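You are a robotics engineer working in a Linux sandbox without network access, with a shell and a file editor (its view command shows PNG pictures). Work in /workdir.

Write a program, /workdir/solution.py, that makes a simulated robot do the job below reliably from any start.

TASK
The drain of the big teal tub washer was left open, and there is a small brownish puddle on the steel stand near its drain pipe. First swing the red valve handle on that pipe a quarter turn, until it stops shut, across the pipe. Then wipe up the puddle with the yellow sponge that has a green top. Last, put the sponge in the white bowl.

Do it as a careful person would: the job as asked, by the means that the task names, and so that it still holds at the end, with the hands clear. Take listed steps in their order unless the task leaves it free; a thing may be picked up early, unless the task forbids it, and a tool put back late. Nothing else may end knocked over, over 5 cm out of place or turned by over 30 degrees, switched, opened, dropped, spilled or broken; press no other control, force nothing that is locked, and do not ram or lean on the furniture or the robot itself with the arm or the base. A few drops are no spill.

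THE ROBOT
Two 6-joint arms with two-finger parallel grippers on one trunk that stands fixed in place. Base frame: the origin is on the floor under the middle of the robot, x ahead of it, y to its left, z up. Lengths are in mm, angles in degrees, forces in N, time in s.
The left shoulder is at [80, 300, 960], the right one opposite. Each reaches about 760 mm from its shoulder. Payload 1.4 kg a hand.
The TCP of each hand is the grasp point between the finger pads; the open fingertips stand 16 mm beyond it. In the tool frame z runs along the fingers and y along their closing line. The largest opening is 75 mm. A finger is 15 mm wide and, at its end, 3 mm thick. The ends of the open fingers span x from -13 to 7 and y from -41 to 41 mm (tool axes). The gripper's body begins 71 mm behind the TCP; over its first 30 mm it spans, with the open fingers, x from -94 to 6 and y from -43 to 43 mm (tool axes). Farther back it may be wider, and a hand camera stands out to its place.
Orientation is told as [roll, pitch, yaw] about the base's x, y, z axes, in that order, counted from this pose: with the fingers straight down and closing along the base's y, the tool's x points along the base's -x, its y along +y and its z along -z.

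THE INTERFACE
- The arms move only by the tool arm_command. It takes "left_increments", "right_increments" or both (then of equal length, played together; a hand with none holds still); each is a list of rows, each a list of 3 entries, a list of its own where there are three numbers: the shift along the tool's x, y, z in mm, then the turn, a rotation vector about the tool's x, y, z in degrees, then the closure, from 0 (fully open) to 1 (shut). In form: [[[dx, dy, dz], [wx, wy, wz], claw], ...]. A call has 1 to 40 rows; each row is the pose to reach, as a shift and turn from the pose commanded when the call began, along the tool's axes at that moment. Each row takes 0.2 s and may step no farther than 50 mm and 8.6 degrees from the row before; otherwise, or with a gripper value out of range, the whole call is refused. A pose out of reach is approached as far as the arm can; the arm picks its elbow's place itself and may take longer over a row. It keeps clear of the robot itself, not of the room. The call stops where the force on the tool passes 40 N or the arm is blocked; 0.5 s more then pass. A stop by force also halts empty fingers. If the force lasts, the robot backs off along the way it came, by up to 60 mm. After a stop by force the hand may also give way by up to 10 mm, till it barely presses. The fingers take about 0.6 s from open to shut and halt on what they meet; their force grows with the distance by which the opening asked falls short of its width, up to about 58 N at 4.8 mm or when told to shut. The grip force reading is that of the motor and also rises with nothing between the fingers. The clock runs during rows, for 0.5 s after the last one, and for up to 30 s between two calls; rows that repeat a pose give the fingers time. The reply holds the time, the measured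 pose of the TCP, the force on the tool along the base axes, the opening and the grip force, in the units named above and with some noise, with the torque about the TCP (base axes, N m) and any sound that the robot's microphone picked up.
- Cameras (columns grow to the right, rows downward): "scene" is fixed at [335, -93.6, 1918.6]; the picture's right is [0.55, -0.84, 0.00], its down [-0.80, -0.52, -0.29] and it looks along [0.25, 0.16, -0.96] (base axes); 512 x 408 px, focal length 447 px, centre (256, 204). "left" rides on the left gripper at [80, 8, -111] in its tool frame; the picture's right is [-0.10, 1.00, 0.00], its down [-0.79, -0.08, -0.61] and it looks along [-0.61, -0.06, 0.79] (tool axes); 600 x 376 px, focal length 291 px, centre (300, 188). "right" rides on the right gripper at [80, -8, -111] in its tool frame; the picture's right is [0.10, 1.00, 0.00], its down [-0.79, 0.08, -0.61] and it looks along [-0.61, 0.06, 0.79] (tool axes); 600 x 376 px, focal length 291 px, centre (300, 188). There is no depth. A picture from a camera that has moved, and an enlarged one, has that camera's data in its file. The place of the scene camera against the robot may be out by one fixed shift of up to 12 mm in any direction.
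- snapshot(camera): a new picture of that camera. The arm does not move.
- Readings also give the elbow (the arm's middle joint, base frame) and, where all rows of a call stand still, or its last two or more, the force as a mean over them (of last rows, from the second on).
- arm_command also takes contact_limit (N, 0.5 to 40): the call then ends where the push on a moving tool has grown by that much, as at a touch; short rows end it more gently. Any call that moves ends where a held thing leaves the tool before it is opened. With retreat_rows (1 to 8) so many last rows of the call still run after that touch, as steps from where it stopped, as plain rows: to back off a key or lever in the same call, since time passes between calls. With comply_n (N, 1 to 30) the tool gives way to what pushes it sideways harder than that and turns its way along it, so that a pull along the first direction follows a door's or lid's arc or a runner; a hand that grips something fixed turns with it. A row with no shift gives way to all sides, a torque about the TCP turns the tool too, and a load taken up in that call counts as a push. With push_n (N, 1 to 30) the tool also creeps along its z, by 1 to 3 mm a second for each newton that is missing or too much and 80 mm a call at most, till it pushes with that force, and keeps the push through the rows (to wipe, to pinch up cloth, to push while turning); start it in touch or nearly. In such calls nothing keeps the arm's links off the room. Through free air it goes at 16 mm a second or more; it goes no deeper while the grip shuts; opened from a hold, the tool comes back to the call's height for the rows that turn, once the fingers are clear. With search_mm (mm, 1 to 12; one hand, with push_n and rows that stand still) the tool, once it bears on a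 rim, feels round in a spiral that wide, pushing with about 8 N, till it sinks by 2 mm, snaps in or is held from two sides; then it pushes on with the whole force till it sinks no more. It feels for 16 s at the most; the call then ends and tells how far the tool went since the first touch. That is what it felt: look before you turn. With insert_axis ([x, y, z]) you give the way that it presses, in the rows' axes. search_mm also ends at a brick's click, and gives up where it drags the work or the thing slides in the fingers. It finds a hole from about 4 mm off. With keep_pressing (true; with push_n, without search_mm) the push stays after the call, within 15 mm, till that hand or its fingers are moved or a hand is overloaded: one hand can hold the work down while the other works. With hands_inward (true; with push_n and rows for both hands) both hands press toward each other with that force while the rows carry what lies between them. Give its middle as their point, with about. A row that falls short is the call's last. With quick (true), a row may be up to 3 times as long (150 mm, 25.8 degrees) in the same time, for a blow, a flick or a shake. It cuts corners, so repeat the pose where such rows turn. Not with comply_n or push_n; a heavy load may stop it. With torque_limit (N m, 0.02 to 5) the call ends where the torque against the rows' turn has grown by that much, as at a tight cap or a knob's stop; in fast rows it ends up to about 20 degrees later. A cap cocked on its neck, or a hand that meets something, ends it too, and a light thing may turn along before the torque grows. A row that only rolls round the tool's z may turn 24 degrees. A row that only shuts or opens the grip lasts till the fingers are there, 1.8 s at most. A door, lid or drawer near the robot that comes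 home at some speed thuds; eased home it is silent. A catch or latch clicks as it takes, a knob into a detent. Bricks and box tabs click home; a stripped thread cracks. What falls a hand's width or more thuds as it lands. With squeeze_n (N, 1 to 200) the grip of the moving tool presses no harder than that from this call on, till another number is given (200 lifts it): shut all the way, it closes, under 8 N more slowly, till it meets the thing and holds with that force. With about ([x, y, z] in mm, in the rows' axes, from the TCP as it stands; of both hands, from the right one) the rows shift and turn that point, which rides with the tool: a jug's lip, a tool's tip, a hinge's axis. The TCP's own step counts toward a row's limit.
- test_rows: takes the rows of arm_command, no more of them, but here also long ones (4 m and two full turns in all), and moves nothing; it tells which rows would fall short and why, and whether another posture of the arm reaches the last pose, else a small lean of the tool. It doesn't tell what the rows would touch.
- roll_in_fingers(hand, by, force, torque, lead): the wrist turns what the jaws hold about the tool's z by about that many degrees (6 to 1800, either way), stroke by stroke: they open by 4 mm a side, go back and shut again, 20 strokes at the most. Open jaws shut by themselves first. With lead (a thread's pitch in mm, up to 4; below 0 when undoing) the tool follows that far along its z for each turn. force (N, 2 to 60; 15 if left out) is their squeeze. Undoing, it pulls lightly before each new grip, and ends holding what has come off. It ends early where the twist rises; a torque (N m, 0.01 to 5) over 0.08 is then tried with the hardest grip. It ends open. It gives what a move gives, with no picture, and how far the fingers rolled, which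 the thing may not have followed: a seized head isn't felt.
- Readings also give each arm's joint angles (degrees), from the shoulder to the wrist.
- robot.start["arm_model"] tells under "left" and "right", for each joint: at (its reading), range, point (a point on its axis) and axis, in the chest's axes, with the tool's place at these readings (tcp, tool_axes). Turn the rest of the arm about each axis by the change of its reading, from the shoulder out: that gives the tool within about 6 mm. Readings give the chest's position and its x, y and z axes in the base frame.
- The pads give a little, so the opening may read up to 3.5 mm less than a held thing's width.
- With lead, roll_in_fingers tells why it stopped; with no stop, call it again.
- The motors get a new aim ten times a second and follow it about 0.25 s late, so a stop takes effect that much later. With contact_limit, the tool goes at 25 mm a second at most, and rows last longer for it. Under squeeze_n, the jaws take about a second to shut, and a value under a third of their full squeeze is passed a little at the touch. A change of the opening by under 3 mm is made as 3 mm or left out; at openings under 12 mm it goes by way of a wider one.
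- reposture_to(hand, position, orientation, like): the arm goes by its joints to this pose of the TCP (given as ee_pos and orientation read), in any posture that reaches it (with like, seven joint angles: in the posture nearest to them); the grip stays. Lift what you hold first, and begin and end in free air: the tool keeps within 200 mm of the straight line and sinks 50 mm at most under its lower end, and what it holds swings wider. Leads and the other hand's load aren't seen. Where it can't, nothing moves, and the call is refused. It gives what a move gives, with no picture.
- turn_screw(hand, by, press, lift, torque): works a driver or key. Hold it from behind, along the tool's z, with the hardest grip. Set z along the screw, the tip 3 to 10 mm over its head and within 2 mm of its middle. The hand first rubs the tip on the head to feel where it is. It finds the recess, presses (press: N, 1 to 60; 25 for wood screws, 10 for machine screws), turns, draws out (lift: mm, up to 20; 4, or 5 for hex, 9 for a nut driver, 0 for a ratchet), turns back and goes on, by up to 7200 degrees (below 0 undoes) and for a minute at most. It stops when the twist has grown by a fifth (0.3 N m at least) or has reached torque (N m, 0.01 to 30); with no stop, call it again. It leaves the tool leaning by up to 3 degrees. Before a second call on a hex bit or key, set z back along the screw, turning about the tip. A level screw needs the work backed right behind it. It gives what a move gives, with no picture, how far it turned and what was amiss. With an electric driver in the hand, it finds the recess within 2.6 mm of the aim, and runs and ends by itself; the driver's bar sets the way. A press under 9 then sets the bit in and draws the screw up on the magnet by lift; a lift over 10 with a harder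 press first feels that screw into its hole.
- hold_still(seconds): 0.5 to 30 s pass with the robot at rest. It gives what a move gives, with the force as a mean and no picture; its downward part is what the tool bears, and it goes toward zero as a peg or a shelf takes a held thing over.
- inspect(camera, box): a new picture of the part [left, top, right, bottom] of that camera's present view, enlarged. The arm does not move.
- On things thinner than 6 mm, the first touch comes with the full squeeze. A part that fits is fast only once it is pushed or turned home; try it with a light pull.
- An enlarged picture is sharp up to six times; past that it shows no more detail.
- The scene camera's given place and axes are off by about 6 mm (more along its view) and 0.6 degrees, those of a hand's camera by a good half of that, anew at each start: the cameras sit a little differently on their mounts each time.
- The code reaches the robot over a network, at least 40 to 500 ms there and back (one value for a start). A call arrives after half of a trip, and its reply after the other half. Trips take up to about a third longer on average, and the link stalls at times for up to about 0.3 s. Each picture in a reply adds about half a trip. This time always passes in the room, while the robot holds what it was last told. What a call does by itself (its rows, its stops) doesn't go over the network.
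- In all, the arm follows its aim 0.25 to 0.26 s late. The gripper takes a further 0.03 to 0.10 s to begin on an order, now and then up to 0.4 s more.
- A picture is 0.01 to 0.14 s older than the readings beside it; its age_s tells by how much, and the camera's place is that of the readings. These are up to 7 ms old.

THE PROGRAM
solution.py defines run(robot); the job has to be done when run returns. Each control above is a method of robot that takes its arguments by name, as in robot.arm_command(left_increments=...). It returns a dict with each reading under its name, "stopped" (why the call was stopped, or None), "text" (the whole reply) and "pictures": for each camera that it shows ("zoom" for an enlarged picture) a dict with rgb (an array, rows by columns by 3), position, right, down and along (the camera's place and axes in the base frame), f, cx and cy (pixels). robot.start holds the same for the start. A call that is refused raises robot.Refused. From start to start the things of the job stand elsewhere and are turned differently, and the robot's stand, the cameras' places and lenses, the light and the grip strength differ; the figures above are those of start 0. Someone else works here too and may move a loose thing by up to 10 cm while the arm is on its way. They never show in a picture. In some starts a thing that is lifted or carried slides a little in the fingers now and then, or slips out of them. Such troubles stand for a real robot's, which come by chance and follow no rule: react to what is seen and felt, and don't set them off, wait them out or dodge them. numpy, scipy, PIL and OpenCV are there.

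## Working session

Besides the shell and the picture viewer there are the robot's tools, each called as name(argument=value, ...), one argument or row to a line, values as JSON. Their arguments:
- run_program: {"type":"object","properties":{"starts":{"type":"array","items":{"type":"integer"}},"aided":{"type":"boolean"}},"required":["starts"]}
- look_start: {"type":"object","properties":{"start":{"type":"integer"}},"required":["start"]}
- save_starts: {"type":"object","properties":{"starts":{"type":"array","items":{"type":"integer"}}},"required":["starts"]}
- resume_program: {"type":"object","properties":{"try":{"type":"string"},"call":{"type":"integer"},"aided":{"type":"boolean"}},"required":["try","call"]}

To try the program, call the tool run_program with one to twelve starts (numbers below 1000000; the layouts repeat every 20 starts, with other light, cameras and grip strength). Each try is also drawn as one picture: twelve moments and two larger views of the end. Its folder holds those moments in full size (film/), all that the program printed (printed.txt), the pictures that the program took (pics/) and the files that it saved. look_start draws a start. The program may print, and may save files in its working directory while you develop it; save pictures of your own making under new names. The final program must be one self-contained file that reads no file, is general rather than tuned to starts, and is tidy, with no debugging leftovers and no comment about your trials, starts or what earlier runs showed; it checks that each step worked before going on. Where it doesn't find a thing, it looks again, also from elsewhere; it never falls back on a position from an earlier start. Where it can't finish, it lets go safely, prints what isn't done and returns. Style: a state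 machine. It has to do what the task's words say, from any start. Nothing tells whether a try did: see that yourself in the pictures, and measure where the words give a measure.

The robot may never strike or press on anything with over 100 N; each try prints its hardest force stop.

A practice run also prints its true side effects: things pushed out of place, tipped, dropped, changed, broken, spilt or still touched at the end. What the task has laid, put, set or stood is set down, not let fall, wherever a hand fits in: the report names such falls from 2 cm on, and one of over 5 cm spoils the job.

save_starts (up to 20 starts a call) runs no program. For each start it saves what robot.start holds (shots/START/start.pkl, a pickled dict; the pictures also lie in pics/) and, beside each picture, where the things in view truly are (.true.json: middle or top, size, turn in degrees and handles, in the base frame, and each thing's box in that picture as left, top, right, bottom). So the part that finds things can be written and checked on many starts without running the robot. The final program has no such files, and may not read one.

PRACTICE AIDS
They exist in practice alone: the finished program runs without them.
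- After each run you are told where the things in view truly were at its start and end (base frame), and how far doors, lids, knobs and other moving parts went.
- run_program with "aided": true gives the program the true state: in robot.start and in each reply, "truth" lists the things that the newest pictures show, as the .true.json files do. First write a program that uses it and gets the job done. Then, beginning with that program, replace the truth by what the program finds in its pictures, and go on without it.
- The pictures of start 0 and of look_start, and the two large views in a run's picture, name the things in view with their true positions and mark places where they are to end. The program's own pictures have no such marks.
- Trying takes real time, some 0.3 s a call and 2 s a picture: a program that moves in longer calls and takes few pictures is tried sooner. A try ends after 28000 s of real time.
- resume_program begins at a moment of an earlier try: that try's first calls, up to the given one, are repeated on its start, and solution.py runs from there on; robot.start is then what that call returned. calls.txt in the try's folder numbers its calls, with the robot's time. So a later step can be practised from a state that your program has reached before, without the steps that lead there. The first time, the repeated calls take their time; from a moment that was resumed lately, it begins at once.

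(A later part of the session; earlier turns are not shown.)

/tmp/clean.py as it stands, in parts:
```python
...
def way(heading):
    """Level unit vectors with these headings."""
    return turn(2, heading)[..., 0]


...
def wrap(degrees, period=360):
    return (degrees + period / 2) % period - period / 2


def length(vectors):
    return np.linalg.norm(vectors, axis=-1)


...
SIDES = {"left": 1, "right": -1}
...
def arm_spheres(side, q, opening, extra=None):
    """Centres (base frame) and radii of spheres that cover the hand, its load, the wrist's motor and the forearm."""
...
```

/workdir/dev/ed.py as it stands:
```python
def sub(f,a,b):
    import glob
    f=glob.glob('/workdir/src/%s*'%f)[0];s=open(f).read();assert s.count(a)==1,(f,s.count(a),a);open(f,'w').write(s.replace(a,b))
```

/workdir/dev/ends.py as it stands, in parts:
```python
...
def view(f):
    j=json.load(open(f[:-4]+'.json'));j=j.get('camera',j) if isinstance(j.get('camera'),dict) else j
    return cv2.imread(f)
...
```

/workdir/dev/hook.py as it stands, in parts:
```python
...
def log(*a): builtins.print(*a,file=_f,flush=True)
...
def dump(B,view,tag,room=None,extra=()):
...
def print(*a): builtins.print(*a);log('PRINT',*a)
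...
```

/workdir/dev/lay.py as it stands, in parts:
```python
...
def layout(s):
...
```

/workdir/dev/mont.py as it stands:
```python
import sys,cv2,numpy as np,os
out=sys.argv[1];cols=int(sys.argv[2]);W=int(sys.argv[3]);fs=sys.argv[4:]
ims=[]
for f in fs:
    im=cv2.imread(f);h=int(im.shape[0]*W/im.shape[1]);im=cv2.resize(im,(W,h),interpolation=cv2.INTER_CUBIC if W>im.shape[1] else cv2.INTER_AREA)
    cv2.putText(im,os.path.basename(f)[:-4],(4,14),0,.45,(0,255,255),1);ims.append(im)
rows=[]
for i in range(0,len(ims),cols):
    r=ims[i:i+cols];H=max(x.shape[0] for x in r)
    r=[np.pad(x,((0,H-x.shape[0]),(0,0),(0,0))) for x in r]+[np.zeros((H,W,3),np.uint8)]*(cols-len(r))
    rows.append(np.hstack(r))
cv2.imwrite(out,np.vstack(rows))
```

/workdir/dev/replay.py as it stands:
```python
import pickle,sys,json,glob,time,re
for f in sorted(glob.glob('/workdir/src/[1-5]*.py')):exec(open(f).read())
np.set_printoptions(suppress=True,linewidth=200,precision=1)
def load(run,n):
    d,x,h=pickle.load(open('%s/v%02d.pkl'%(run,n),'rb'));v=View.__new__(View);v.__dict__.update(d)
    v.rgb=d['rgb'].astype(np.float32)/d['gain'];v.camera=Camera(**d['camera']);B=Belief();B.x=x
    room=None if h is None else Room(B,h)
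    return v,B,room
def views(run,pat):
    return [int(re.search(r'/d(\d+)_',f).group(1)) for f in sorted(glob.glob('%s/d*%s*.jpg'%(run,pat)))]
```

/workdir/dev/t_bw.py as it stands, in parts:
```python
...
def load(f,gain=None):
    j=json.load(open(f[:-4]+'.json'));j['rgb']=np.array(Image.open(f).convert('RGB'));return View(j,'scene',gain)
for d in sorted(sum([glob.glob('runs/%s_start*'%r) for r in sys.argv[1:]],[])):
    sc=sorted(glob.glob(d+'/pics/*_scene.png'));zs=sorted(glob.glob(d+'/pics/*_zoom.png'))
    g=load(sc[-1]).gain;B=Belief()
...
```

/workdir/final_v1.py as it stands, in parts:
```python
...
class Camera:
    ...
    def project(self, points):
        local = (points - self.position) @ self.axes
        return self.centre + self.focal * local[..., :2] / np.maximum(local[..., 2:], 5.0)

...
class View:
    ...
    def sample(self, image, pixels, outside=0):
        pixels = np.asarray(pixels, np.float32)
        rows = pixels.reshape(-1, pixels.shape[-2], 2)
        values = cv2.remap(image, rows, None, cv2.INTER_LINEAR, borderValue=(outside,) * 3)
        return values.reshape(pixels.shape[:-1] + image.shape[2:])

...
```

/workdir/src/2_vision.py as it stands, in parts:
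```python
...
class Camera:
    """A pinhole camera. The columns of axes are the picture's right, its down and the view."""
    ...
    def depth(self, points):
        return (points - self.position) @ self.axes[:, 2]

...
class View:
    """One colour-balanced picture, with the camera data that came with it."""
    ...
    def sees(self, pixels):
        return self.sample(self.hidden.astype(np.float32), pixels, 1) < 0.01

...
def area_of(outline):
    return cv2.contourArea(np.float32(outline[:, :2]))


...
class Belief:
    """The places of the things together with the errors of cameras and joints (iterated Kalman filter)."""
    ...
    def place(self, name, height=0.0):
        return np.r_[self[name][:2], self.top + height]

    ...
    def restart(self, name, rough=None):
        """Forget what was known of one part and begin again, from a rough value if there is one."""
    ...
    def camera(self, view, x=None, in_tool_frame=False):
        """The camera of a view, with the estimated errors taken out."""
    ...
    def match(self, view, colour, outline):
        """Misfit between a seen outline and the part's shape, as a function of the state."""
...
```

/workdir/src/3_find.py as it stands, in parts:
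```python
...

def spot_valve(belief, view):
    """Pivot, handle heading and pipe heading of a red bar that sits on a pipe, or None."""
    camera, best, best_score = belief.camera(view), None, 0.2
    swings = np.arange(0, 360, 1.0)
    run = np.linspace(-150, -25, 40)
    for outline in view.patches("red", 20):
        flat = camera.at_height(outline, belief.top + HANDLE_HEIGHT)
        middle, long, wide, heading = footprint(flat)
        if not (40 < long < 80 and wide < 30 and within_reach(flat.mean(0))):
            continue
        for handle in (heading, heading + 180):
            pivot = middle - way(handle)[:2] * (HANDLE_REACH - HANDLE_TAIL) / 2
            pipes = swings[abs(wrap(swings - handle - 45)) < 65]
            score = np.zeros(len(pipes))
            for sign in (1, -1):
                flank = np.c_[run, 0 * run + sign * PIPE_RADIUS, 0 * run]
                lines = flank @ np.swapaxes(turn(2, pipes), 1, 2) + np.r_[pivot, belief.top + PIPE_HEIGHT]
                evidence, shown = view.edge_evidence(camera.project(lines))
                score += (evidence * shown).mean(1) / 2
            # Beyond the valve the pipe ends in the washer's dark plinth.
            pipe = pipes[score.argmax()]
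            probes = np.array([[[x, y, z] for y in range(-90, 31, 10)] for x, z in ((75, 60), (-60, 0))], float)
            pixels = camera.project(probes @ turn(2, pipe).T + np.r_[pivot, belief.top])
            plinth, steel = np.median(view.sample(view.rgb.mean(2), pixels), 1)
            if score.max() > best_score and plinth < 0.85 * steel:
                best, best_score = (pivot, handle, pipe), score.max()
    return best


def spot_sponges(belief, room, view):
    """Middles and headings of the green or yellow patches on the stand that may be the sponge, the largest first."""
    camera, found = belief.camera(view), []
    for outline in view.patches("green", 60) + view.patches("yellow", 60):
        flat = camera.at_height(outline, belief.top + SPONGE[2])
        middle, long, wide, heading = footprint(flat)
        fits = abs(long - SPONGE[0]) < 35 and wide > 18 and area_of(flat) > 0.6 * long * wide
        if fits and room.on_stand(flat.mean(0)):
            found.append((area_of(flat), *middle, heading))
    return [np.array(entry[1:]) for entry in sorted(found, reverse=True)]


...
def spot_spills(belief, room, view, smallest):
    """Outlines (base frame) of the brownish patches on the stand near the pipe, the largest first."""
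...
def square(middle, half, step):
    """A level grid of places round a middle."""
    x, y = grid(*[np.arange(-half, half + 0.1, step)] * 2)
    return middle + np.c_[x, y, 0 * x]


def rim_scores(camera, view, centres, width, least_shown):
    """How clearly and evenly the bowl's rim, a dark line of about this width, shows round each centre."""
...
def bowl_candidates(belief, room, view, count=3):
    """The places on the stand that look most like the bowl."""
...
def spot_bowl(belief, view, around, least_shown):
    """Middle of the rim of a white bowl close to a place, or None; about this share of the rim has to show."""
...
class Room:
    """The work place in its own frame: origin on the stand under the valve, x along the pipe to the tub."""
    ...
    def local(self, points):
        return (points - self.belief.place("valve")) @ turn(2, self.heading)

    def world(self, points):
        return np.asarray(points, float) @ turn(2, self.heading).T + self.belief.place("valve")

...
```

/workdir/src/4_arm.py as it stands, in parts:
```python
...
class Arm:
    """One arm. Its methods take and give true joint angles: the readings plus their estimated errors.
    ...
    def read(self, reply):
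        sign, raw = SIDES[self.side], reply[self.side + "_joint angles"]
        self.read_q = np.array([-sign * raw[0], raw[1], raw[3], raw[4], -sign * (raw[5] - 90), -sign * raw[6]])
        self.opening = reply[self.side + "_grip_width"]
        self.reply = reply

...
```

run_program(
  starts=[3706],
  aided=true,
)

```text
start 3706: the program ran to its end; ended at 196 s after 98 calls; force stops 0; side effects: none; picture: runs/032_start3706/film.png
truly, at the start (base frame, mm): washer drain valve middle [568.0, 384.0, 919.0], turned to 90.0 degrees (shut 0.0, open 90.0); sponge middle [362.0, 571.0, 878.0]; enamel bowl middle [168.0, 730.0, 890.0], turned 24.0 degrees; steel beaker middle [28.0, 806.0, 912.0], turned -135.0 degrees; steriliser door middle [381.0, 798.0, 987.0], turned to 0.0 degrees (shut 0.0, open 105.0); washing tablet middle [516.0, 658.0, 869.0], turned -45.0 degrees; steel beaker middle [-64.0, 898.0, 912.0], turned -45.0 degrees; washing tablet middle [559.0, 700.0, 869.0], turned -45.0 degrees
truly, at the end (base frame, mm): washer drain valve middle [568.0, 366.0, 919.0], turned to -0.0 degrees (shut 0.0, open 90.0); sponge middle [168.0, 728.0, 895.0]; enamel bowl middle [168.0, 730.0, 890.0], turned 24.0 degrees
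truly, parts that move: washer drain valve turns from 0 (shut) to 90 (open) degrees: 90 at the start, -0 to 90 on the way, -0 at the end; steriliser door turns from 0 (shut) to 105 (open) degrees: 0 at the start, 0 to 0 on the way, 0 at the end; steriliser key slides from 0 (shut) to 3 (open) mm: -0 at the start, -0 to -0 on the way, -0 at the end; washer lid turns from 0 (shut) to 92 (open) degrees: -0 at the start, -0 to -0 on the way, -0 at the end; washer crank turns from 0 (shut) to 360 (open) degrees: 0 at the start, 0 to 0 on the way, 0 at the end; backflush valve turns from 0 (shut) to 90 (open) degrees: -0 at the start, -0 to -0 on the way, -0 at the end
All done.
```

```bash
cd /workdir && cat > dev/t_b13.py <<'E'
import sys,glob,pickle,re,time
for f in sorted(glob.glob('src/[1-3]*.py')):exec(open(f).read())
np.set_printoptions(suppress=True,precision=2,linewidth=200)
def loadv(f):
    d,x,h=pickle.load(open(f,'rb'));v=View.__new__(View);v.__dict__.update(d);v.rgb=d['rgb'].astype(np.float32)/d['gain'];c=d['camera'];v.camera=Camera(c['position'],c['axes'],c['focal'],c['centre']);B=Belief();B.x=x;return v,B
V={'old':((30,3.,5),(10,.8,2.5)),'a':((30,1.5,3),(4,.8,2.5)),'b':((30,2.,3),(6,.8,2.5)),'c':((30,2.,2.5),(4,.8,2.5))}
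rows=[]
for d in sorted(sum([glob.glob('runs/%s_start*'%r) for r in sys.argv[2:]],[])):
    for l in open(d+'/log.txt'):
        m=re.match(r'   bowl (\d+) (None|\[.*?\]) asked \[(.*?)\]',l)
        if not m:continue
        n=int(m[1]);a=np.array(m[3].split(),float)
        try:v,B=loadv(d+'/v%02d.pkl'%n)
        except FileNotFoundError:continue
        cam=B.camera(v);ls=.25 if v.tag.startswith('put_in') else .55;r={}
        for k,st in V.items():
            ar=a;t=time.time()
            for half,step,w in st:
                C=square(ar,half,step);s=rim_scores(cam,v,C,w,ls);ar=C[s.argmax()]
            r[k]=(s.max(),ar,time.time()-t)
        rows.append((d[5:],n,v.tag,r))
pickle.dump(rows,open(sys.argv[1],'wb'))
E
(python dev/t_b13.py /tmp/b1.pkl 022 025 & python dev/t_b13.py /tmp/b2.pkl 028 030 032 026 027; wait); python - <<'E'
import pickle,numpy as np
R=pickle.load(open('/tmp/b1.pkl','rb'))+pickle.load(open('/tmp/b2.pkl','rb'));print(len(R))
for d,n,t,r in R:
    s=[v[0] for v in r.values()]
    if max(s)-min(s)>.06 or .25<max(s)<.5:print(d,n,t,np.round(s,2))
print({k:round(np.mean([r[k][2] for *_,r in R]),3) for k in R[0][3]})
for k in R[0][3]:print(k,np.round(sorted(r[k][0] for *_,r in R if r[k][0]<.5),2)[-22:])
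E
```

```text
211
022_start847 37 check_bowl_scene [0.43 0.4  0.44 0.45]
026_start241 55 put_in_bowl_right [0.09 0.17 0.17 0.17]
028_start1211 38 check_bowl_scene [0.34 0.73 0.73 0.73]
028_start1211 42 check_bowl_scene [0.37 0.72 0.73 0.73]
028_start1312 25 find_bowl_scene [0.36 0.36 0.36 0.36]
028_start1413 31 check_bowl_scene [0.41 0.39 0.4  0.39]
028_start1817 31 check_bowl_scene [0.34 0.45 0.45 0.43]
028_start1817 35 check_bowl_scene [0.44 0.45 0.44 0.41]
{'old': np.float64(0.019), 'a': np.float64(0.034), 'b': np.float64(0.022), 'c': np.float64(0.019)}
old [0.07 0.09 0.09 0.11 0.17 0.34 0.34 0.36 0.37 0.41 0.43 0.44 0.49]
a [0.09 0.1  0.11 0.17 0.18 0.36 0.39 0.4  0.45 0.45]
b [0.09 0.1  0.11 0.17 0.18 0.36 0.4  0.44 0.44 0.45 0.5 ]
c [0.09 0.1  0.11 0.17 0.18 0.36 0.39 0.41 0.43 0.45 0.5 ]
```

```bash
cd /workdir && python dev/mont.py /tmp/m.png 4 450 runs/022_start847/d37* runs/028_start1413/d31* runs/028_start1817/d31* runs/028_start1211/d38*; cat > dev/t_b14.py <<'E'
exec(open('dev/t_b13.py').read().split("V={")[0])
# negatives: asked places at least 60 mm from the bowl, in scene pictures and hand pictures
rng=np.random.default_rng(0);out=[]
for d in sorted(glob.glob('runs/028_start*')+glob.glob('runs/022_start*')):
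    for f in sorted(glob.glob(d+'/v*.pkl')):
        v,B=loadv(f);h=pickle.load(open(f,'rb'))[2]
        if h is None or not B['bowl'].any():continue
        room=Room(B,h);cam=B.camera(v);b=B.place('bowl',56)
        if v.source=='scene' and v.camera.focal<700:
            if rng.random()<.5:
              for c in bowl_candidates(B,room,v,4):
                if length(c-b)>70:
                    ar=c
                    for half,step,w in ((30,2.,3),(6,.8,2.5)):C=square(ar,half,step);s=rim_scores(cam,v,C,w,.55);ar=C[s.argmax()]
                    out.append(('wide',s.max(),f))
        elif v.tag.startswith(('put_in','find_bowl','check_bowl')):
            for k in range(4):
                ar=b+rng.uniform(60,100)*way(rng.uniform(0,360))
                for half,step,w in ((30,2.,3),(6,.8,2.5)):C=square(ar,half,step);s=rim_scores(cam,v,C,w,.25 if v.tag.startswith('put') else .55);ar=C[s.argmax()]
                out.append((v.tag,s.max(),f))
for t in sorted({o[0] for o in out}):s=sorted(o[1] for o in out if o[0]==t);print(t,len(s),np.round(s[-6:],2))
E
python dev/t_b14.py
```

```text
check_bowl_scene 176 [0.26 0.27 0.27 0.29 0.3  0.32]
find_bowl_scene 76 [0.18 0.19 0.2  0.21 0.21 0.22]
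put_in_bowl_left 76 [0.41 0.41 0.41 0.46 0.47 0.72]
put_in_bowl_scene 76 [0.24 0.27 0.27 0.3  0.3  0.3 ]
wide 279 [0.22 0.23 0.23 0.23 0.24 0.26]
```

View /tmp/m.png

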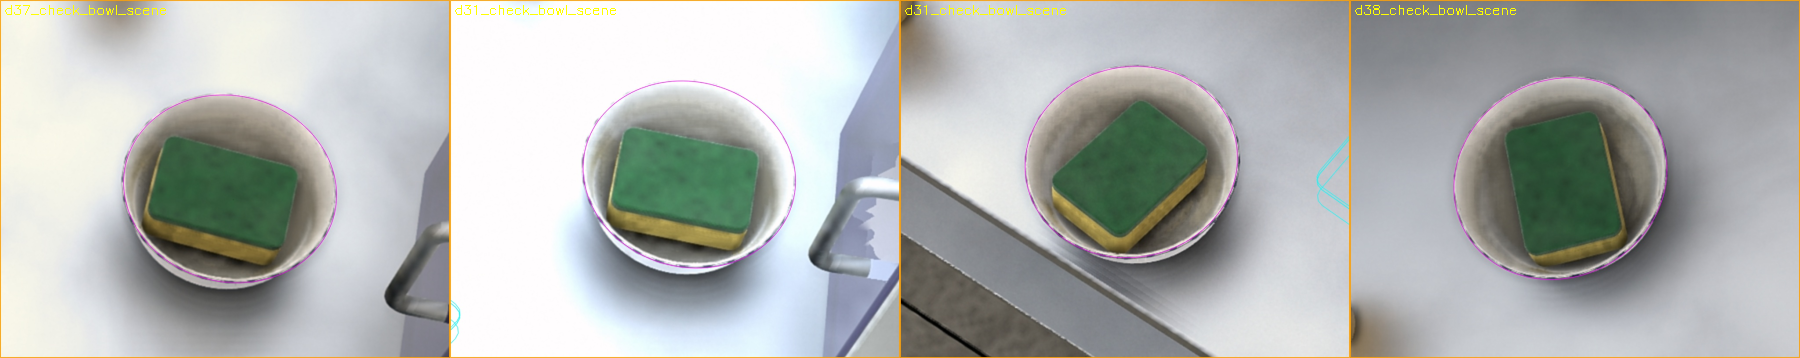

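save_starts(
  starts=[500,501,502,503,504,505,506,507,508,509,510,511,512,513,514,515,516,517,518,519],
)

```text
shots/500: start.pkl, pics/000_scene.true.json, pics/000_right.true.json, pics/000_left.true.json
shots/501: start.pkl, pics/000_scene.true.json, pics/000_right.true.json, pics/000_left.true.json
shots/502: start.pkl, pics/000_scene.true.json, pics/000_right.true.json, pics/000_left.true.json
shots/503: start.pkl, pics/000_scene.true.json, pics/000_right.true.json, pics/000_left.true.json
shots/504: start.pkl, pics/000_scene.true.json, pics/000_right.true.json, pics/000_left.true.json
shots/505: start.pkl, pics/000_scene.true.json, pics/000_right.true.json, pics/000_left.true.json
shots/506: start.pkl, pics/000_scene.true.json, pics/000_right.true.json, pics/000_left.true.json
shots/507: start.pkl, pics/000_scene.true.json, pics/000_right.true.json, pics/000_left.true.json
shots/508: start.pkl, pics/000_scene.true.json, pics/000_right.true.json, pics/000_left.true.json
shots/509: start.pkl, pics/000_scene.true.json, pics/000_right.true.json, pics/000_left.true.json
shots/510: start.pkl, pics/000_scene.true.json, pics/000_right.true.json, pics/000_left.true.json
shots/511: start.pkl, pics/000_scene.true.json, pics/000_right.true.json, pics/000_left.true.json
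shots/512: start.pkl, pics/000_scene.true.json, pics/000_right.true.json, pics/000_left.true.json
shots/513: start.pkl, pics/000_scene.true.json, pics/000_right.true.json, pics/000_left.true.json
shots/514: start.pkl, pics/000_scene.true.json, pics/000_right.true.json, pics/000_left.true.json
shots/515: start.pkl, pics/000_scene.true.json, pics/000_right.true.json, pics/000_left.true.json
shots/516: start.pkl, pics/000_scene.true.json, pics/000_right.true.json, pics/000_left.true.json
shots/517: start.pkl, pics/000_scene.true.json, pics/000_right.true.json, pics/000_left.true.json
shots/518: start.pkl, pics/000_scene.true.json, pics/000_right.true.json, pics/000_left.true.json
shots/519: start.pkl, pics/000_scene.true.json, pics/000_right.true.json, pics/000_left.true.json
```

save_starts(
  starts=[520,521,522,523,524,525,526,527,528,529,530,531,532,533,534,535,536,537,538,539],
)

```text
shots/520: start.pkl, pics/000_scene.true.json, pics/000_right.true.json, pics/000_left.true.json
shots/521: start.pkl, pics/000_scene.true.json, pics/000_right.true.json, pics/000_left.true.json
shots/522: start.pkl, pics/000_scene.true.json, pics/000_right.true.json, pics/000_left.true.json
shots/523: start.pkl, pics/000_scene.true.json, pics/000_right.true.json, pics/000_left.true.json
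shots/524: start.pkl, pics/000_scene.true.json, pics/000_right.true.json, pics/000_left.true.json
shots/525: start.pkl, pics/000_scene.true.json, pics/000_right.true.json, pics/000_left.true.json
shots/526: start.pkl, pics/000_scene.true.json, pics/000_right.true.json, pics/000_left.true.json
shots/527: start.pkl, pics/000_scene.true.json, pics/000_right.true.json, pics/000_left.true.json
shots/528: start.pkl, pics/000_scene.true.json, pics/000_right.true.json, pics/000_left.true.json
shots/529: start.pkl, pics/000_scene.true.json, pics/000_right.true.json, pics/000_left.true.json
shots/530: start.pkl, pics/000_scene.true.json, pics/000_right.true.json, pics/000_left.true.json
shots/531: start.pkl, pics/000_scene.true.json, pics/000_right.true.json, pics/000_left.true.json
shots/532: start.pkl, pics/000_scene.true.json, pics/000_right.true.json, pics/000_left.true.json
shots/533: start.pkl, pics/000_scene.true.json, pics/000_right.true.json, pics/000_left.true.json
shots/534: start.pkl, pics/000_scene.true.json, pics/000_right.true.json, pics/000_left.true.json
shots/535: start.pkl, pics/000_scene.true.json, pics/000_right.true.json, pics/000_left.true.json
shots/536: start.pkl, pics/000_scene.true.json, pics/000_right.true.json, pics/000_left.true.json
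shots/537: start.pkl, pics/000_scene.true.json, pics/000_right.true.json, pics/000_left.true.json
shots/538: start.pkl, pics/000_scene.true.json, pics/000_right.true.json, pics/000_left.true.json
shots/539: start.pkl, pics/000_scene.true.json, pics/000_right.true.json, pics/000_left.true.json
```

save_starts(
  starts=[560,561,562,563,564,565,566,567,568,569,570,571,572,573,574,575,576,577,578,579],
)

```text
shots/560: start.pkl, pics/000_scene.true.json, pics/000_right.true.json, pics/000_left.true.json
shots/561: start.pkl, pics/000_scene.true.json, pics/000_right.true.json, pics/000_left.true.json
shots/562: start.pkl, pics/000_scene.true.json, pics/000_right.true.json, pics/000_left.true.json
shots/563: start.pkl, pics/000_scene.true.json, pics/000_right.true.json, pics/000_left.true.json
shots/564: start.pkl, pics/000_scene.true.json, pics/000_right.true.json, pics/000_left.true.json
shots/565: start.pkl, pics/000_scene.true.json, pics/000_right.true.json, pics/000_left.true.json
shots/566: start.pkl, pics/000_scene.true.json, pics/000_right.true.json, pics/000_left.true.json
shots/567: start.pkl, pics/000_scene.true.json, pics/000_right.true.json, pics/000_left.true.json
shots/568: start.pkl, pics/000_scene.true.json, pics/000_right.true.json, pics/000_left.true.json
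shots/569: start.pkl, pics/000_scene.true.json, pics/000_right.true.json, pics/000_left.true.json
shots/570: start.pkl, pics/000_scene.true.json, pics/000_right.true.json, pics/000_left.true.json
shots/571: start.pkl, pics/000_scene.true.json, pics/000_right.true.json, pics/000_left.true.json
shots/572: start.pkl, pics/000_scene.true.json, pics/000_right.true.json, pics/000_left.true.json
shots/573: start.pkl, pics/000_scene.true.json, pics/000_right.true.json, pics/000_left.true.json
shots/574: start.pkl, pics/000_scene.true.json, pics/000_right.true.json, pics/000_left.true.json
shots/575: start.pkl, pics/000_scene.true.json, pics/000_right.true.json, pics/000_left.true.json
shots/576: start.pkl, pics/000_scene.true.json, pics/000_right.true.json, pics/000_left.true.json
shots/577: start.pkl, pics/000_scene.true.json, pics/000_right.true.json, pics/000_left.true.json
shots/578: start.pkl, pics/000_scene.true.json, pics/000_right.true.json, pics/000_left.true.json
shots/579: start.pkl, pics/000_scene.true.json, pics/000_right.true.json, pics/000_left.true.json
```

```bash
cd /workdir && python - <<'E'
import sys;sys.path.insert(0,'dev')
from ed import sub
sub(3,"((30, 3.0, 5), (10, 0.8, 2.5))","((30, 2.0, 3), (6, 0.8, 2.5))")
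sub(3,"wall.mean() > 0.6 * np.median","wall.mean() > 0.45 * np.median")
E
cat dev/t_batch.py | head -40; ls shots | wc -l
```

```text
exec(open('dev/replay.py').read())
exec(open('dev/lay.py').read().split('def truth')[1].join(['def truth','']).split("if __name__")[0])
from scipy.optimize import least_squares
np.set_printoptions(precision=1)
def collect(run,side,upto=99):
    s=int(run.split('start')[1])%20;T,room,_,b=layout(s)
    ns=views(run,'');V={n:load(run,n) for n in ns if n<=upto}
    # scene error and puddle from the first scene pictures
    B=Belief();B.x[:]=T.x;B.cov[B.part['valve'],B.part['valve']]=np.eye(3)*.1;B.cov[B.part['sponge'],B.part['sponge']]=np.diag([.3,.3,2]);B.cov[B.part['top'],B.part['top']]=.01
    room=Room(B,room.heading);B.observe(V[2][0],'red');B.observe(V[4][0],'green')
    v=V[6][0];sp=spot_spills(B,room,v,200)[0];B.restart('puddle',sp.mean(0)[:2]);B.shapes['brown']=(sp-sp.mean(0))[::8]
    out=[]
    for n,(v,Bv,rv) in V.items():
        if v.source!=side:continue
        Bv.shapes=B.shapes;out.append((n,v,Bv))
    return B,out
if __name__=='__main__':
    run=sys.argv[1];side=sys.argv[2];B,out=collect(run,side,int(sys.argv[3]));print('scene',B['scene'],'puddle',B['puddle'])
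    M=[]
    B.x[B.part[side+' mount']]=out[0][2][side+' mount'];print('mount',B[side+' mount'])
    for n,v,Bv in out:
        for c in('red','brown','green'):
            o=Bv.nearest_patch(v,c,60)
            if o is not None:
                m=B.match(v,c,o)
                if m:M.append((n,c,m,v))
    p=B.part[side];pm=B.part[side+' mount'];m0=B.x[pm].copy()
    def res(z,split=False):
        x=B.x.copy();x[p]=z[:6];x[pm]=m0+z[6:12];r=[m(x) for _,_,m,_ in M]
        return r if split else np.r_[np.concatenate(r),z[:6]/4,z[6:9]/3,z[9:12]/.4]
    z=least_squares(res,np.zeros(12),loss='soft_l1').x;print(z)
    for (n,c,m,v),r in zip(M,res(z,True)):print(n,c,len(r),'%.1f'%abs(r).mean(),v.q)
80
```

```bash
cd /workdir && cat src/[1-6]*.py | grep -v '# DEV' | diff final_v1.py - ; cat > dev/t_expo.py <<'E'
exec(open('dev/lay.py').read().split("if __name__")[0])
rows=[]
for d in sorted(glob.glob('shots/*'),key=lambda s:int(s[6:])):
    s=int(d[6:]);T,room,_,b=layout(s%20);P=pickle.load(open(d+'/start.pkl','rb'))['pictures']['scene'];v=View(P,'scene')
    def lum(p):
        px=v.camera.project(p);a=v.sample(P['rgb'].astype(np.float32),px);return np.percentile(a.min(1),70),(a.min(1)>=250).mean()
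    ring=T.place('bowl')+95*way(np.arange(0,360,10));pud=T.place('puddle')+60*way(np.arange(0,360,10))
    rows.append((s,*lum(ring),*lum(pud)))
R=np.array(rows);np.set_printoptions(precision=2)
print('brightest round bowl');print(R[np.argsort(-R[:,1]-R[:,2])[:10]]);print('brightest round puddle');print(R[np.argsort(-R[:,3]-R[:,4])[:6]]);print('darkest');print(R[np.argsort(R[:,3])[:6]])
E
python dev/t_expo.py
```

```text
570,571c570,571
<         # The foot, at the picture's top, may run on into its mirror image in the steel.
<         if max(abs(left), abs(right), foot * SPONGE[2] / belief.sponge_size[2]) < 38:
---
>         # The patch may run on into its mirror image in the steel, and on one side into a yellowish background.
>         if max(left, -right, min(-left, right), foot * SPONGE[2] / belief.sponge_size[2]) < 38:
628c628
<     for half, step, width in ((30, 3.0, 5), (10, 0.8, 2.5)):
---
>     for half, step, width in ((30, 2.0, 3), (6, 0.8, 2.5)):
637c637
<     is_white = np.ptp(wall) < 0.25 * wall.max() and wall.mean() > 0.6 * np.median(view.rgb[view.hidden == 0])
---
>     is_white = np.ptp(wall) < 0.25 * wall.max() and wall.mean() > 0.45 * np.median(view.rgb[view.hidden == 0])
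brightest round bowl
[[569.   224.38   0.   208.46   0.  ]
 [501.   213.34   0.   205.31   0.  ]
 [  9.   212.53   0.   222.24   0.  ]
 [ 15.   212.42   0.   219.24   0.  ]
 [574.   212.31   0.   218.59   0.  ]
 [522.   208.72   0.   200.07   0.  ]
 [ 12.   208.12   0.   209.27   0.  ]
 [515.   207.81   0.   207.08   0.  ]
 [531.   207.22   0.   214.65   0.  ]
 [577.   205.28   0.   193.5    0.  ]]
brightest round puddle
[[  9.   212.53   0.   222.24   0.  ]
 [ 15.   212.42   0.   219.24   0.  ]
 [574.   212.31   0.   218.59   0.  ]
 [531.   207.22   0.   214.65   0.  ]
 [507.   203.58   0.   210.83   0.  ]
 [ 12.   208.12   0.   209.27   0.  ]]
darkest
[[539.   136.91   0.   134.97   0.  ]
 [  0.   138.31   0.   135.29   0.  ]
 [513.   136.47   0.   138.27   0.  ]
 [534.   133.15   0.   144.56   0.  ]
 [526.   146.19   0.   150.8    0.  ]
 [572.   146.42   0.   160.36   0.  ]]
```

```bash
cd /workdir && cat > dev/t_b15.py <<'E'
exec(open('dev/t_b13.py').read().split("V={")[0])
out=collections.defaultdict(list)
for d in sorted(glob.glob('runs/028_start*')+glob.glob('runs/022_start*')):
    if d.endswith('241'):continue
    l=[l for l in open(d+'/log.txt') if l.startswith('   bowl') and 'None' not in l][1];m=re.match(r'   bowl (\d+) \[(.*?)\]',l);n=int(m[1]);b=np.array(m[2].split(),float)
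    v,B=loadv(d+'/v%02d.pkl'%n);raw=v.rgb*v.gain;med=np.median(raw[...,0]);out['as is'].append(med)
    for level in (0,255,280,310,350):
        v.rgb=np.float32(np.clip(raw*(level/med if level else 1),0,255)/v.gain)
        r=spot_bowl(B,v,b+[4,-3,0],.55);out[level].append(spot_bowl.last[0]*(1 if r is not None and length(r-b)<3 else -1))
for k,v in out.items():print(k,np.round(v,2))
E
python dev/t_b15.py
```

```text
as is [174. 151. 199. 177. 168. 179. 209. 192. 151. 213. 156. 150. 247. 215. 177. 189. 181. 208. 165.]
0 [-0.67 -0.8  -0.8  -0.65 -0.75 -0.79 -0.73  0.56  0.78 -0.75 -0.81 -0.66 -0.53 -0.75 -0.82  0.81  0.7   0.84 -0.75]
255 [-0.67 -0.72 -0.82 -0.66 -0.76 -0.8  -0.73  0.45  0.7  -0.76 -0.75 -0.57 -0.41 -0.79 -0.83  0.82  0.57  0.83 -0.78]
280 [-0.55 -0.59 -0.8  -0.65 -0.68 -0.78 -0.66 -0.23  0.49 -0.73 -0.6  -0.4  -0.21 -0.8  -0.82  0.77  0.38  0.79 -0.73]
310 [-0.38  0.43 -0.72 -0.62 -0.51 -0.71 -0.52 -0.1  -0.26 -0.64 -0.38 -0.25 -0.11 -0.73 -0.76  0.65 -0.25  0.72 -0.59]
350 [-0.23 -0.12 -0.59 -0.56 -0.27 -0.62 -0.34 -0.04 -0.11 -0.47 -0.18 -0.15 -0.03 -0.62 -0.65  0.46 -0.11  0.62 -0.37]
```

```bash
cd /workdir && python - <<'E'
import sys;sys.path.insert(0,'dev')
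from ed import sub
sub(3,'''    scores = []
    for part in''','''    scores, washed_out = [], np.log(247 / view.gain[0] + 10)
    for part in''')
sub(3,'''        shown = view.sees(pixels).reshape(arcs).all(2)
''','''        shown = view.sees(pixels).reshape(arcs).all(2) & (on.mean(2) < washed_out)
''')
E
sed -i 's/length(r-b)<3/length((r-r0)[:2])<3/; s/        r=spot_bowl(B,v,b+\[4,-3,0\],.55);/        r=spot_bowl(B,v,np.r_[b[:2]+[4,-3],B.top+56],.55);r0=r if level==0 else r0;/' dev/t_b15.py; python dev/t_b15.py; python dev/t_b14.py
```

```text
as is [174. 151. 199. 177. 168. 179. 209. 192. 151. 213. 156. 150. 247. 215. 177. 189. 181. 208. 165.]
0 [0.66 0.79 0.8  0.65 0.75 0.79 0.73 0.56 0.78 0.75 0.8  0.67 0.73 0.78 0.82 0.81 0.69 0.81 0.77]
255 [ 0.75 -0.79  0.82  0.66  0.76  0.81  0.72  0.76  0.76  0.77  0.77  0.79  0.76  0.81  0.83  0.82  0.79  0.84  0.78]
280 [0.8  0.75 0.8  0.65 0.76 0.78 0.75 0.8  0.78 0.78 0.76 0.81 0.77 0.81 0.82 0.76 0.81 0.79 0.8 ]
310 [0.76 0.8  0.76 0.63 0.78 0.78 0.73 0.73 0.78 0.79 0.77 0.83 0.69 0.75 0.76 0.72 0.76 0.74 0.77]
350 [0.74 0.72 0.74 0.63 0.74 0.76 0.7  0.58 0.72 0.76 0.72 0.79 0.56 0.76 0.72 0.67 0.7  0.71 0.71]
check_bowl_scene 176 [0.27 0.29 0.3  0.3  0.31 0.32]
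find_bowl_scene 76 [0.18 0.19 0.2  0.21 0.21 0.22]
put_in_bowl_left 76 [0.41 0.41 0.41 0.46 0.47 0.72]
put_in_bowl_scene 76 [0.25 0.27 0.27 0.3  0.3  0.3 ]
wide 280 [0.23 0.24 0.25 0.25 0.25 0.27]
```

```bash
cd /workdir && cat > dev/t_all.py <<'E'
exec(open('dev/lay.py').read().split("if __name__")[0])
class Rb:pass
res=collections.Counter()
for d in sorted(glob.glob('shots/*'),key=lambda s:int(s[6:])):
    s=int(d[6:]);T,troom,_,b=layout(s%20);r=Rb();r.start=pickle.load(open(d+'/start.pkl','rb'));B=Belief();v=View(r.start['pictures']['scene'],'scene');cam=B.camera(v)
    for side in SIDES:
        a=Arm(r,side,B);C,R=arm_spheres(side,a.q,75)
        for p,rr in zip(cam.project(C),(R+10)*cam.focal/cam.depth(C)):cv2.circle(v.hidden,(int(p[0]),int(p[1])),int(rr),1,-1)
    def vis(p,rad):return v.sees(cam.project(np.vstack([p,p+rad*way(np.arange(0,360,30))]))).all()
    def note(n,ok,seen):
        res[n,'ok' if ok else 'MISS' if seen else 'hidden']+=1
        if seen and not ok:print(s,n,'missed')
    f=spot_valve(B,v);ok=f is not None and length(f[0]-T['valve'][:2])<45 and abs(wrap(f[2]-troom.heading))<5
    note('valve',ok,vis(T.place('valve',62),50) and vis(troom.world([-90,0,32]),40))
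    if f is not None and not ok:print(s,'valve wrong',f,T['valve'])
    if not ok:continue
    B.restart('valve',[*f[0],f[1]]);room=Room(B,f[2])
    c=spot_sponges(B,room,v);note('sponge',bool(c) and length(c[0][:2]-T['sponge'][:2])<45,vis(T.place('sponge',32),55))
    c=spot_spills(B,room,v,200);note('puddle',bool(c) and length(c[0].mean(0)-T.place('puddle'))<50,vis(T.place('puddle'),45))
    if len(c)>1:print(s,'spills',[(room.local(p.mean(0))[:2],round(area_of(p))) for p in c])
    note('bowl',any(length(c[:2]-b)<45 for c in bowl_candidates(B,room,v)),vis(T.place('bowl',56),72))
print(sorted(res.items()))
E
python dev/t_all.py
```

```text
19 valve wrong (array([885., 384.]), 180.08988923579454, np.float64(174.0)) [ 610. -280.    0.]
527 spills [(array([-37., 139.]), 3665), (array([ 12., -25.]), 300)]
[(('bowl', 'hidden'), 1), (('bowl', 'ok'), 77), (('puddle', 'ok'), 78), (('sponge', 'ok'), 78), (('valve', 'hidden'), 2), (('valve', 'ok'), 78)]
```

```bash
cd /workdir && cat > dev/t_dec.py <<'E'
exec(open('dev/lay.py').read().split("if __name__")[0])
src=open('src/3_find.py').read();a=src.index('def spot_valve');b=src.index('def spot_sponges')
code=src[a:b].replace("            if score.max() > best_score","            ALL.append((pivot,score.max(),plinth/steel,long,wide,wrap(pipe-handle)))\n            if score.max() > best_score")
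exec(code);np.set_printoptions(precision=2)
true,false=[],[]
files=[(int(d[6:]),d+'/pics/000_scene.png') for d in glob.glob('shots/*')]+[(int(d.split('start')[1]),sorted(glob.glob(d+'/pics/*_scene.png'))[k]) for r in('022','028','031') for d in glob.glob('runs/%s_*'%r) for k in(1,-1)]
from PIL import Image
for s,f in files:
    T,troom,_,b=layout(s%20);j=json.load(open(f[:-4]+'.json'));j['rgb']=np.array(Image.open(f).convert('RGB'));v=View(j,'scene');B=Belief();ALL=[]
    spot_valve(B,v)
    t=[x for x in ALL if length(x[0]-T['valve'][:2])<60]
    if t:true.append((s,*max(t,key=lambda x:x[1])[1:]))
    false+=[(s,*x[1:],*troom.local(np.r_[x[0],862])[:2]) for x in ALL if length(x[0]-T['valve'][:2])>=60]
t=np.array(true);f=np.array(false);print(len(t),len(f));print('true, lowest score\n',t[np.argsort(t[:,1])[:8]]);print('true, palest plinth\n',t[np.argsort(-t[:,2])[:5]]);print('long',t[:,3].min(),t[:,3].max(),'wide',t[:,4].min(),t[:,4].max());print('false\n',f[np.argsort(-f[:,1])[:14]])
E
python dev/t_dec.py
```

```text
140 38
true, lowest score
 [[3201.      0.45    0.47   56.06   14.88    0.67]
 [ 519.      0.47    1.08   55.7    14.12   -0.29]
 [ 509.      0.48    0.54   53.48   16.86   -3.45]
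 [  19.      0.5     1.21   55.26   13.96    1.65]
 [   6.      0.53    0.48   57.2    15.54    0.32]
 [ 579.      0.53    0.74   53.94   14.39   -0.56]
 [ 578.      0.53    0.51   53.74   16.35   -2.45]
 [ 521.      0.53    0.5    54.07   17.33   -1.58]]
true, palest plinth
 [[  19.      0.5     1.21   55.26   13.96    1.65]
 [ 519.      0.47    1.08   55.7    14.12   -0.29]
 [ 579.      0.53    0.74   53.94   14.39   -0.56]
 [ 509.      0.48    0.54   53.48   16.86   -3.45]
 [1413.      0.69    0.52   51.17   12.74   92.31]]
long 51.091514587402344 57.244163513183594 wide 12.216951370239258 18.91143798828125
false
 [[ 532.      0.58    0.73   55.21   16.1    82.5   238.38  669.73]
 [1049.      0.49    0.79   55.61   18.74   82.88  238.09  688.24]
 [ 536.      0.48    0.79   57.22   18.72   87.85  239.74  663.95]
 [1049.      0.47    0.79   55.71   18.97   83.15  238.16  688.33]
 [ 746.      0.37    0.82   54.     17.46   80.93  232.13  677.51]
 [ 570.      0.37    0.     52.62   15.7    90.49  231.38  691.77]
 [ 746.      0.37    0.83   53.82   17.5    77.39  232.28  677.21]
 [ 579.      0.35    0.68   53.27   17.2    96.28  232.3   672.56]
 [ 532.      0.33    0.69   55.21   16.1    -4.5   274.97  675.2 ]
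 [1049.      0.3     1.78   55.61   18.74   84.88  275.08  688.96]
 [1049.      0.29    1.78   55.71   18.97   84.15  275.16  688.88]
 [ 536.      0.28    0.7    57.22   18.72   -5.15  276.16  670.46]
 [ 746.      0.27    1.61   53.82   17.5    85.39  269.24  678.9 ]
 [ 746.      0.27    1.61   54.     17.46   87.93  269.13  676.91]]<string>:25: RuntimeWarning: divide by zero encountered in scalar divide
```

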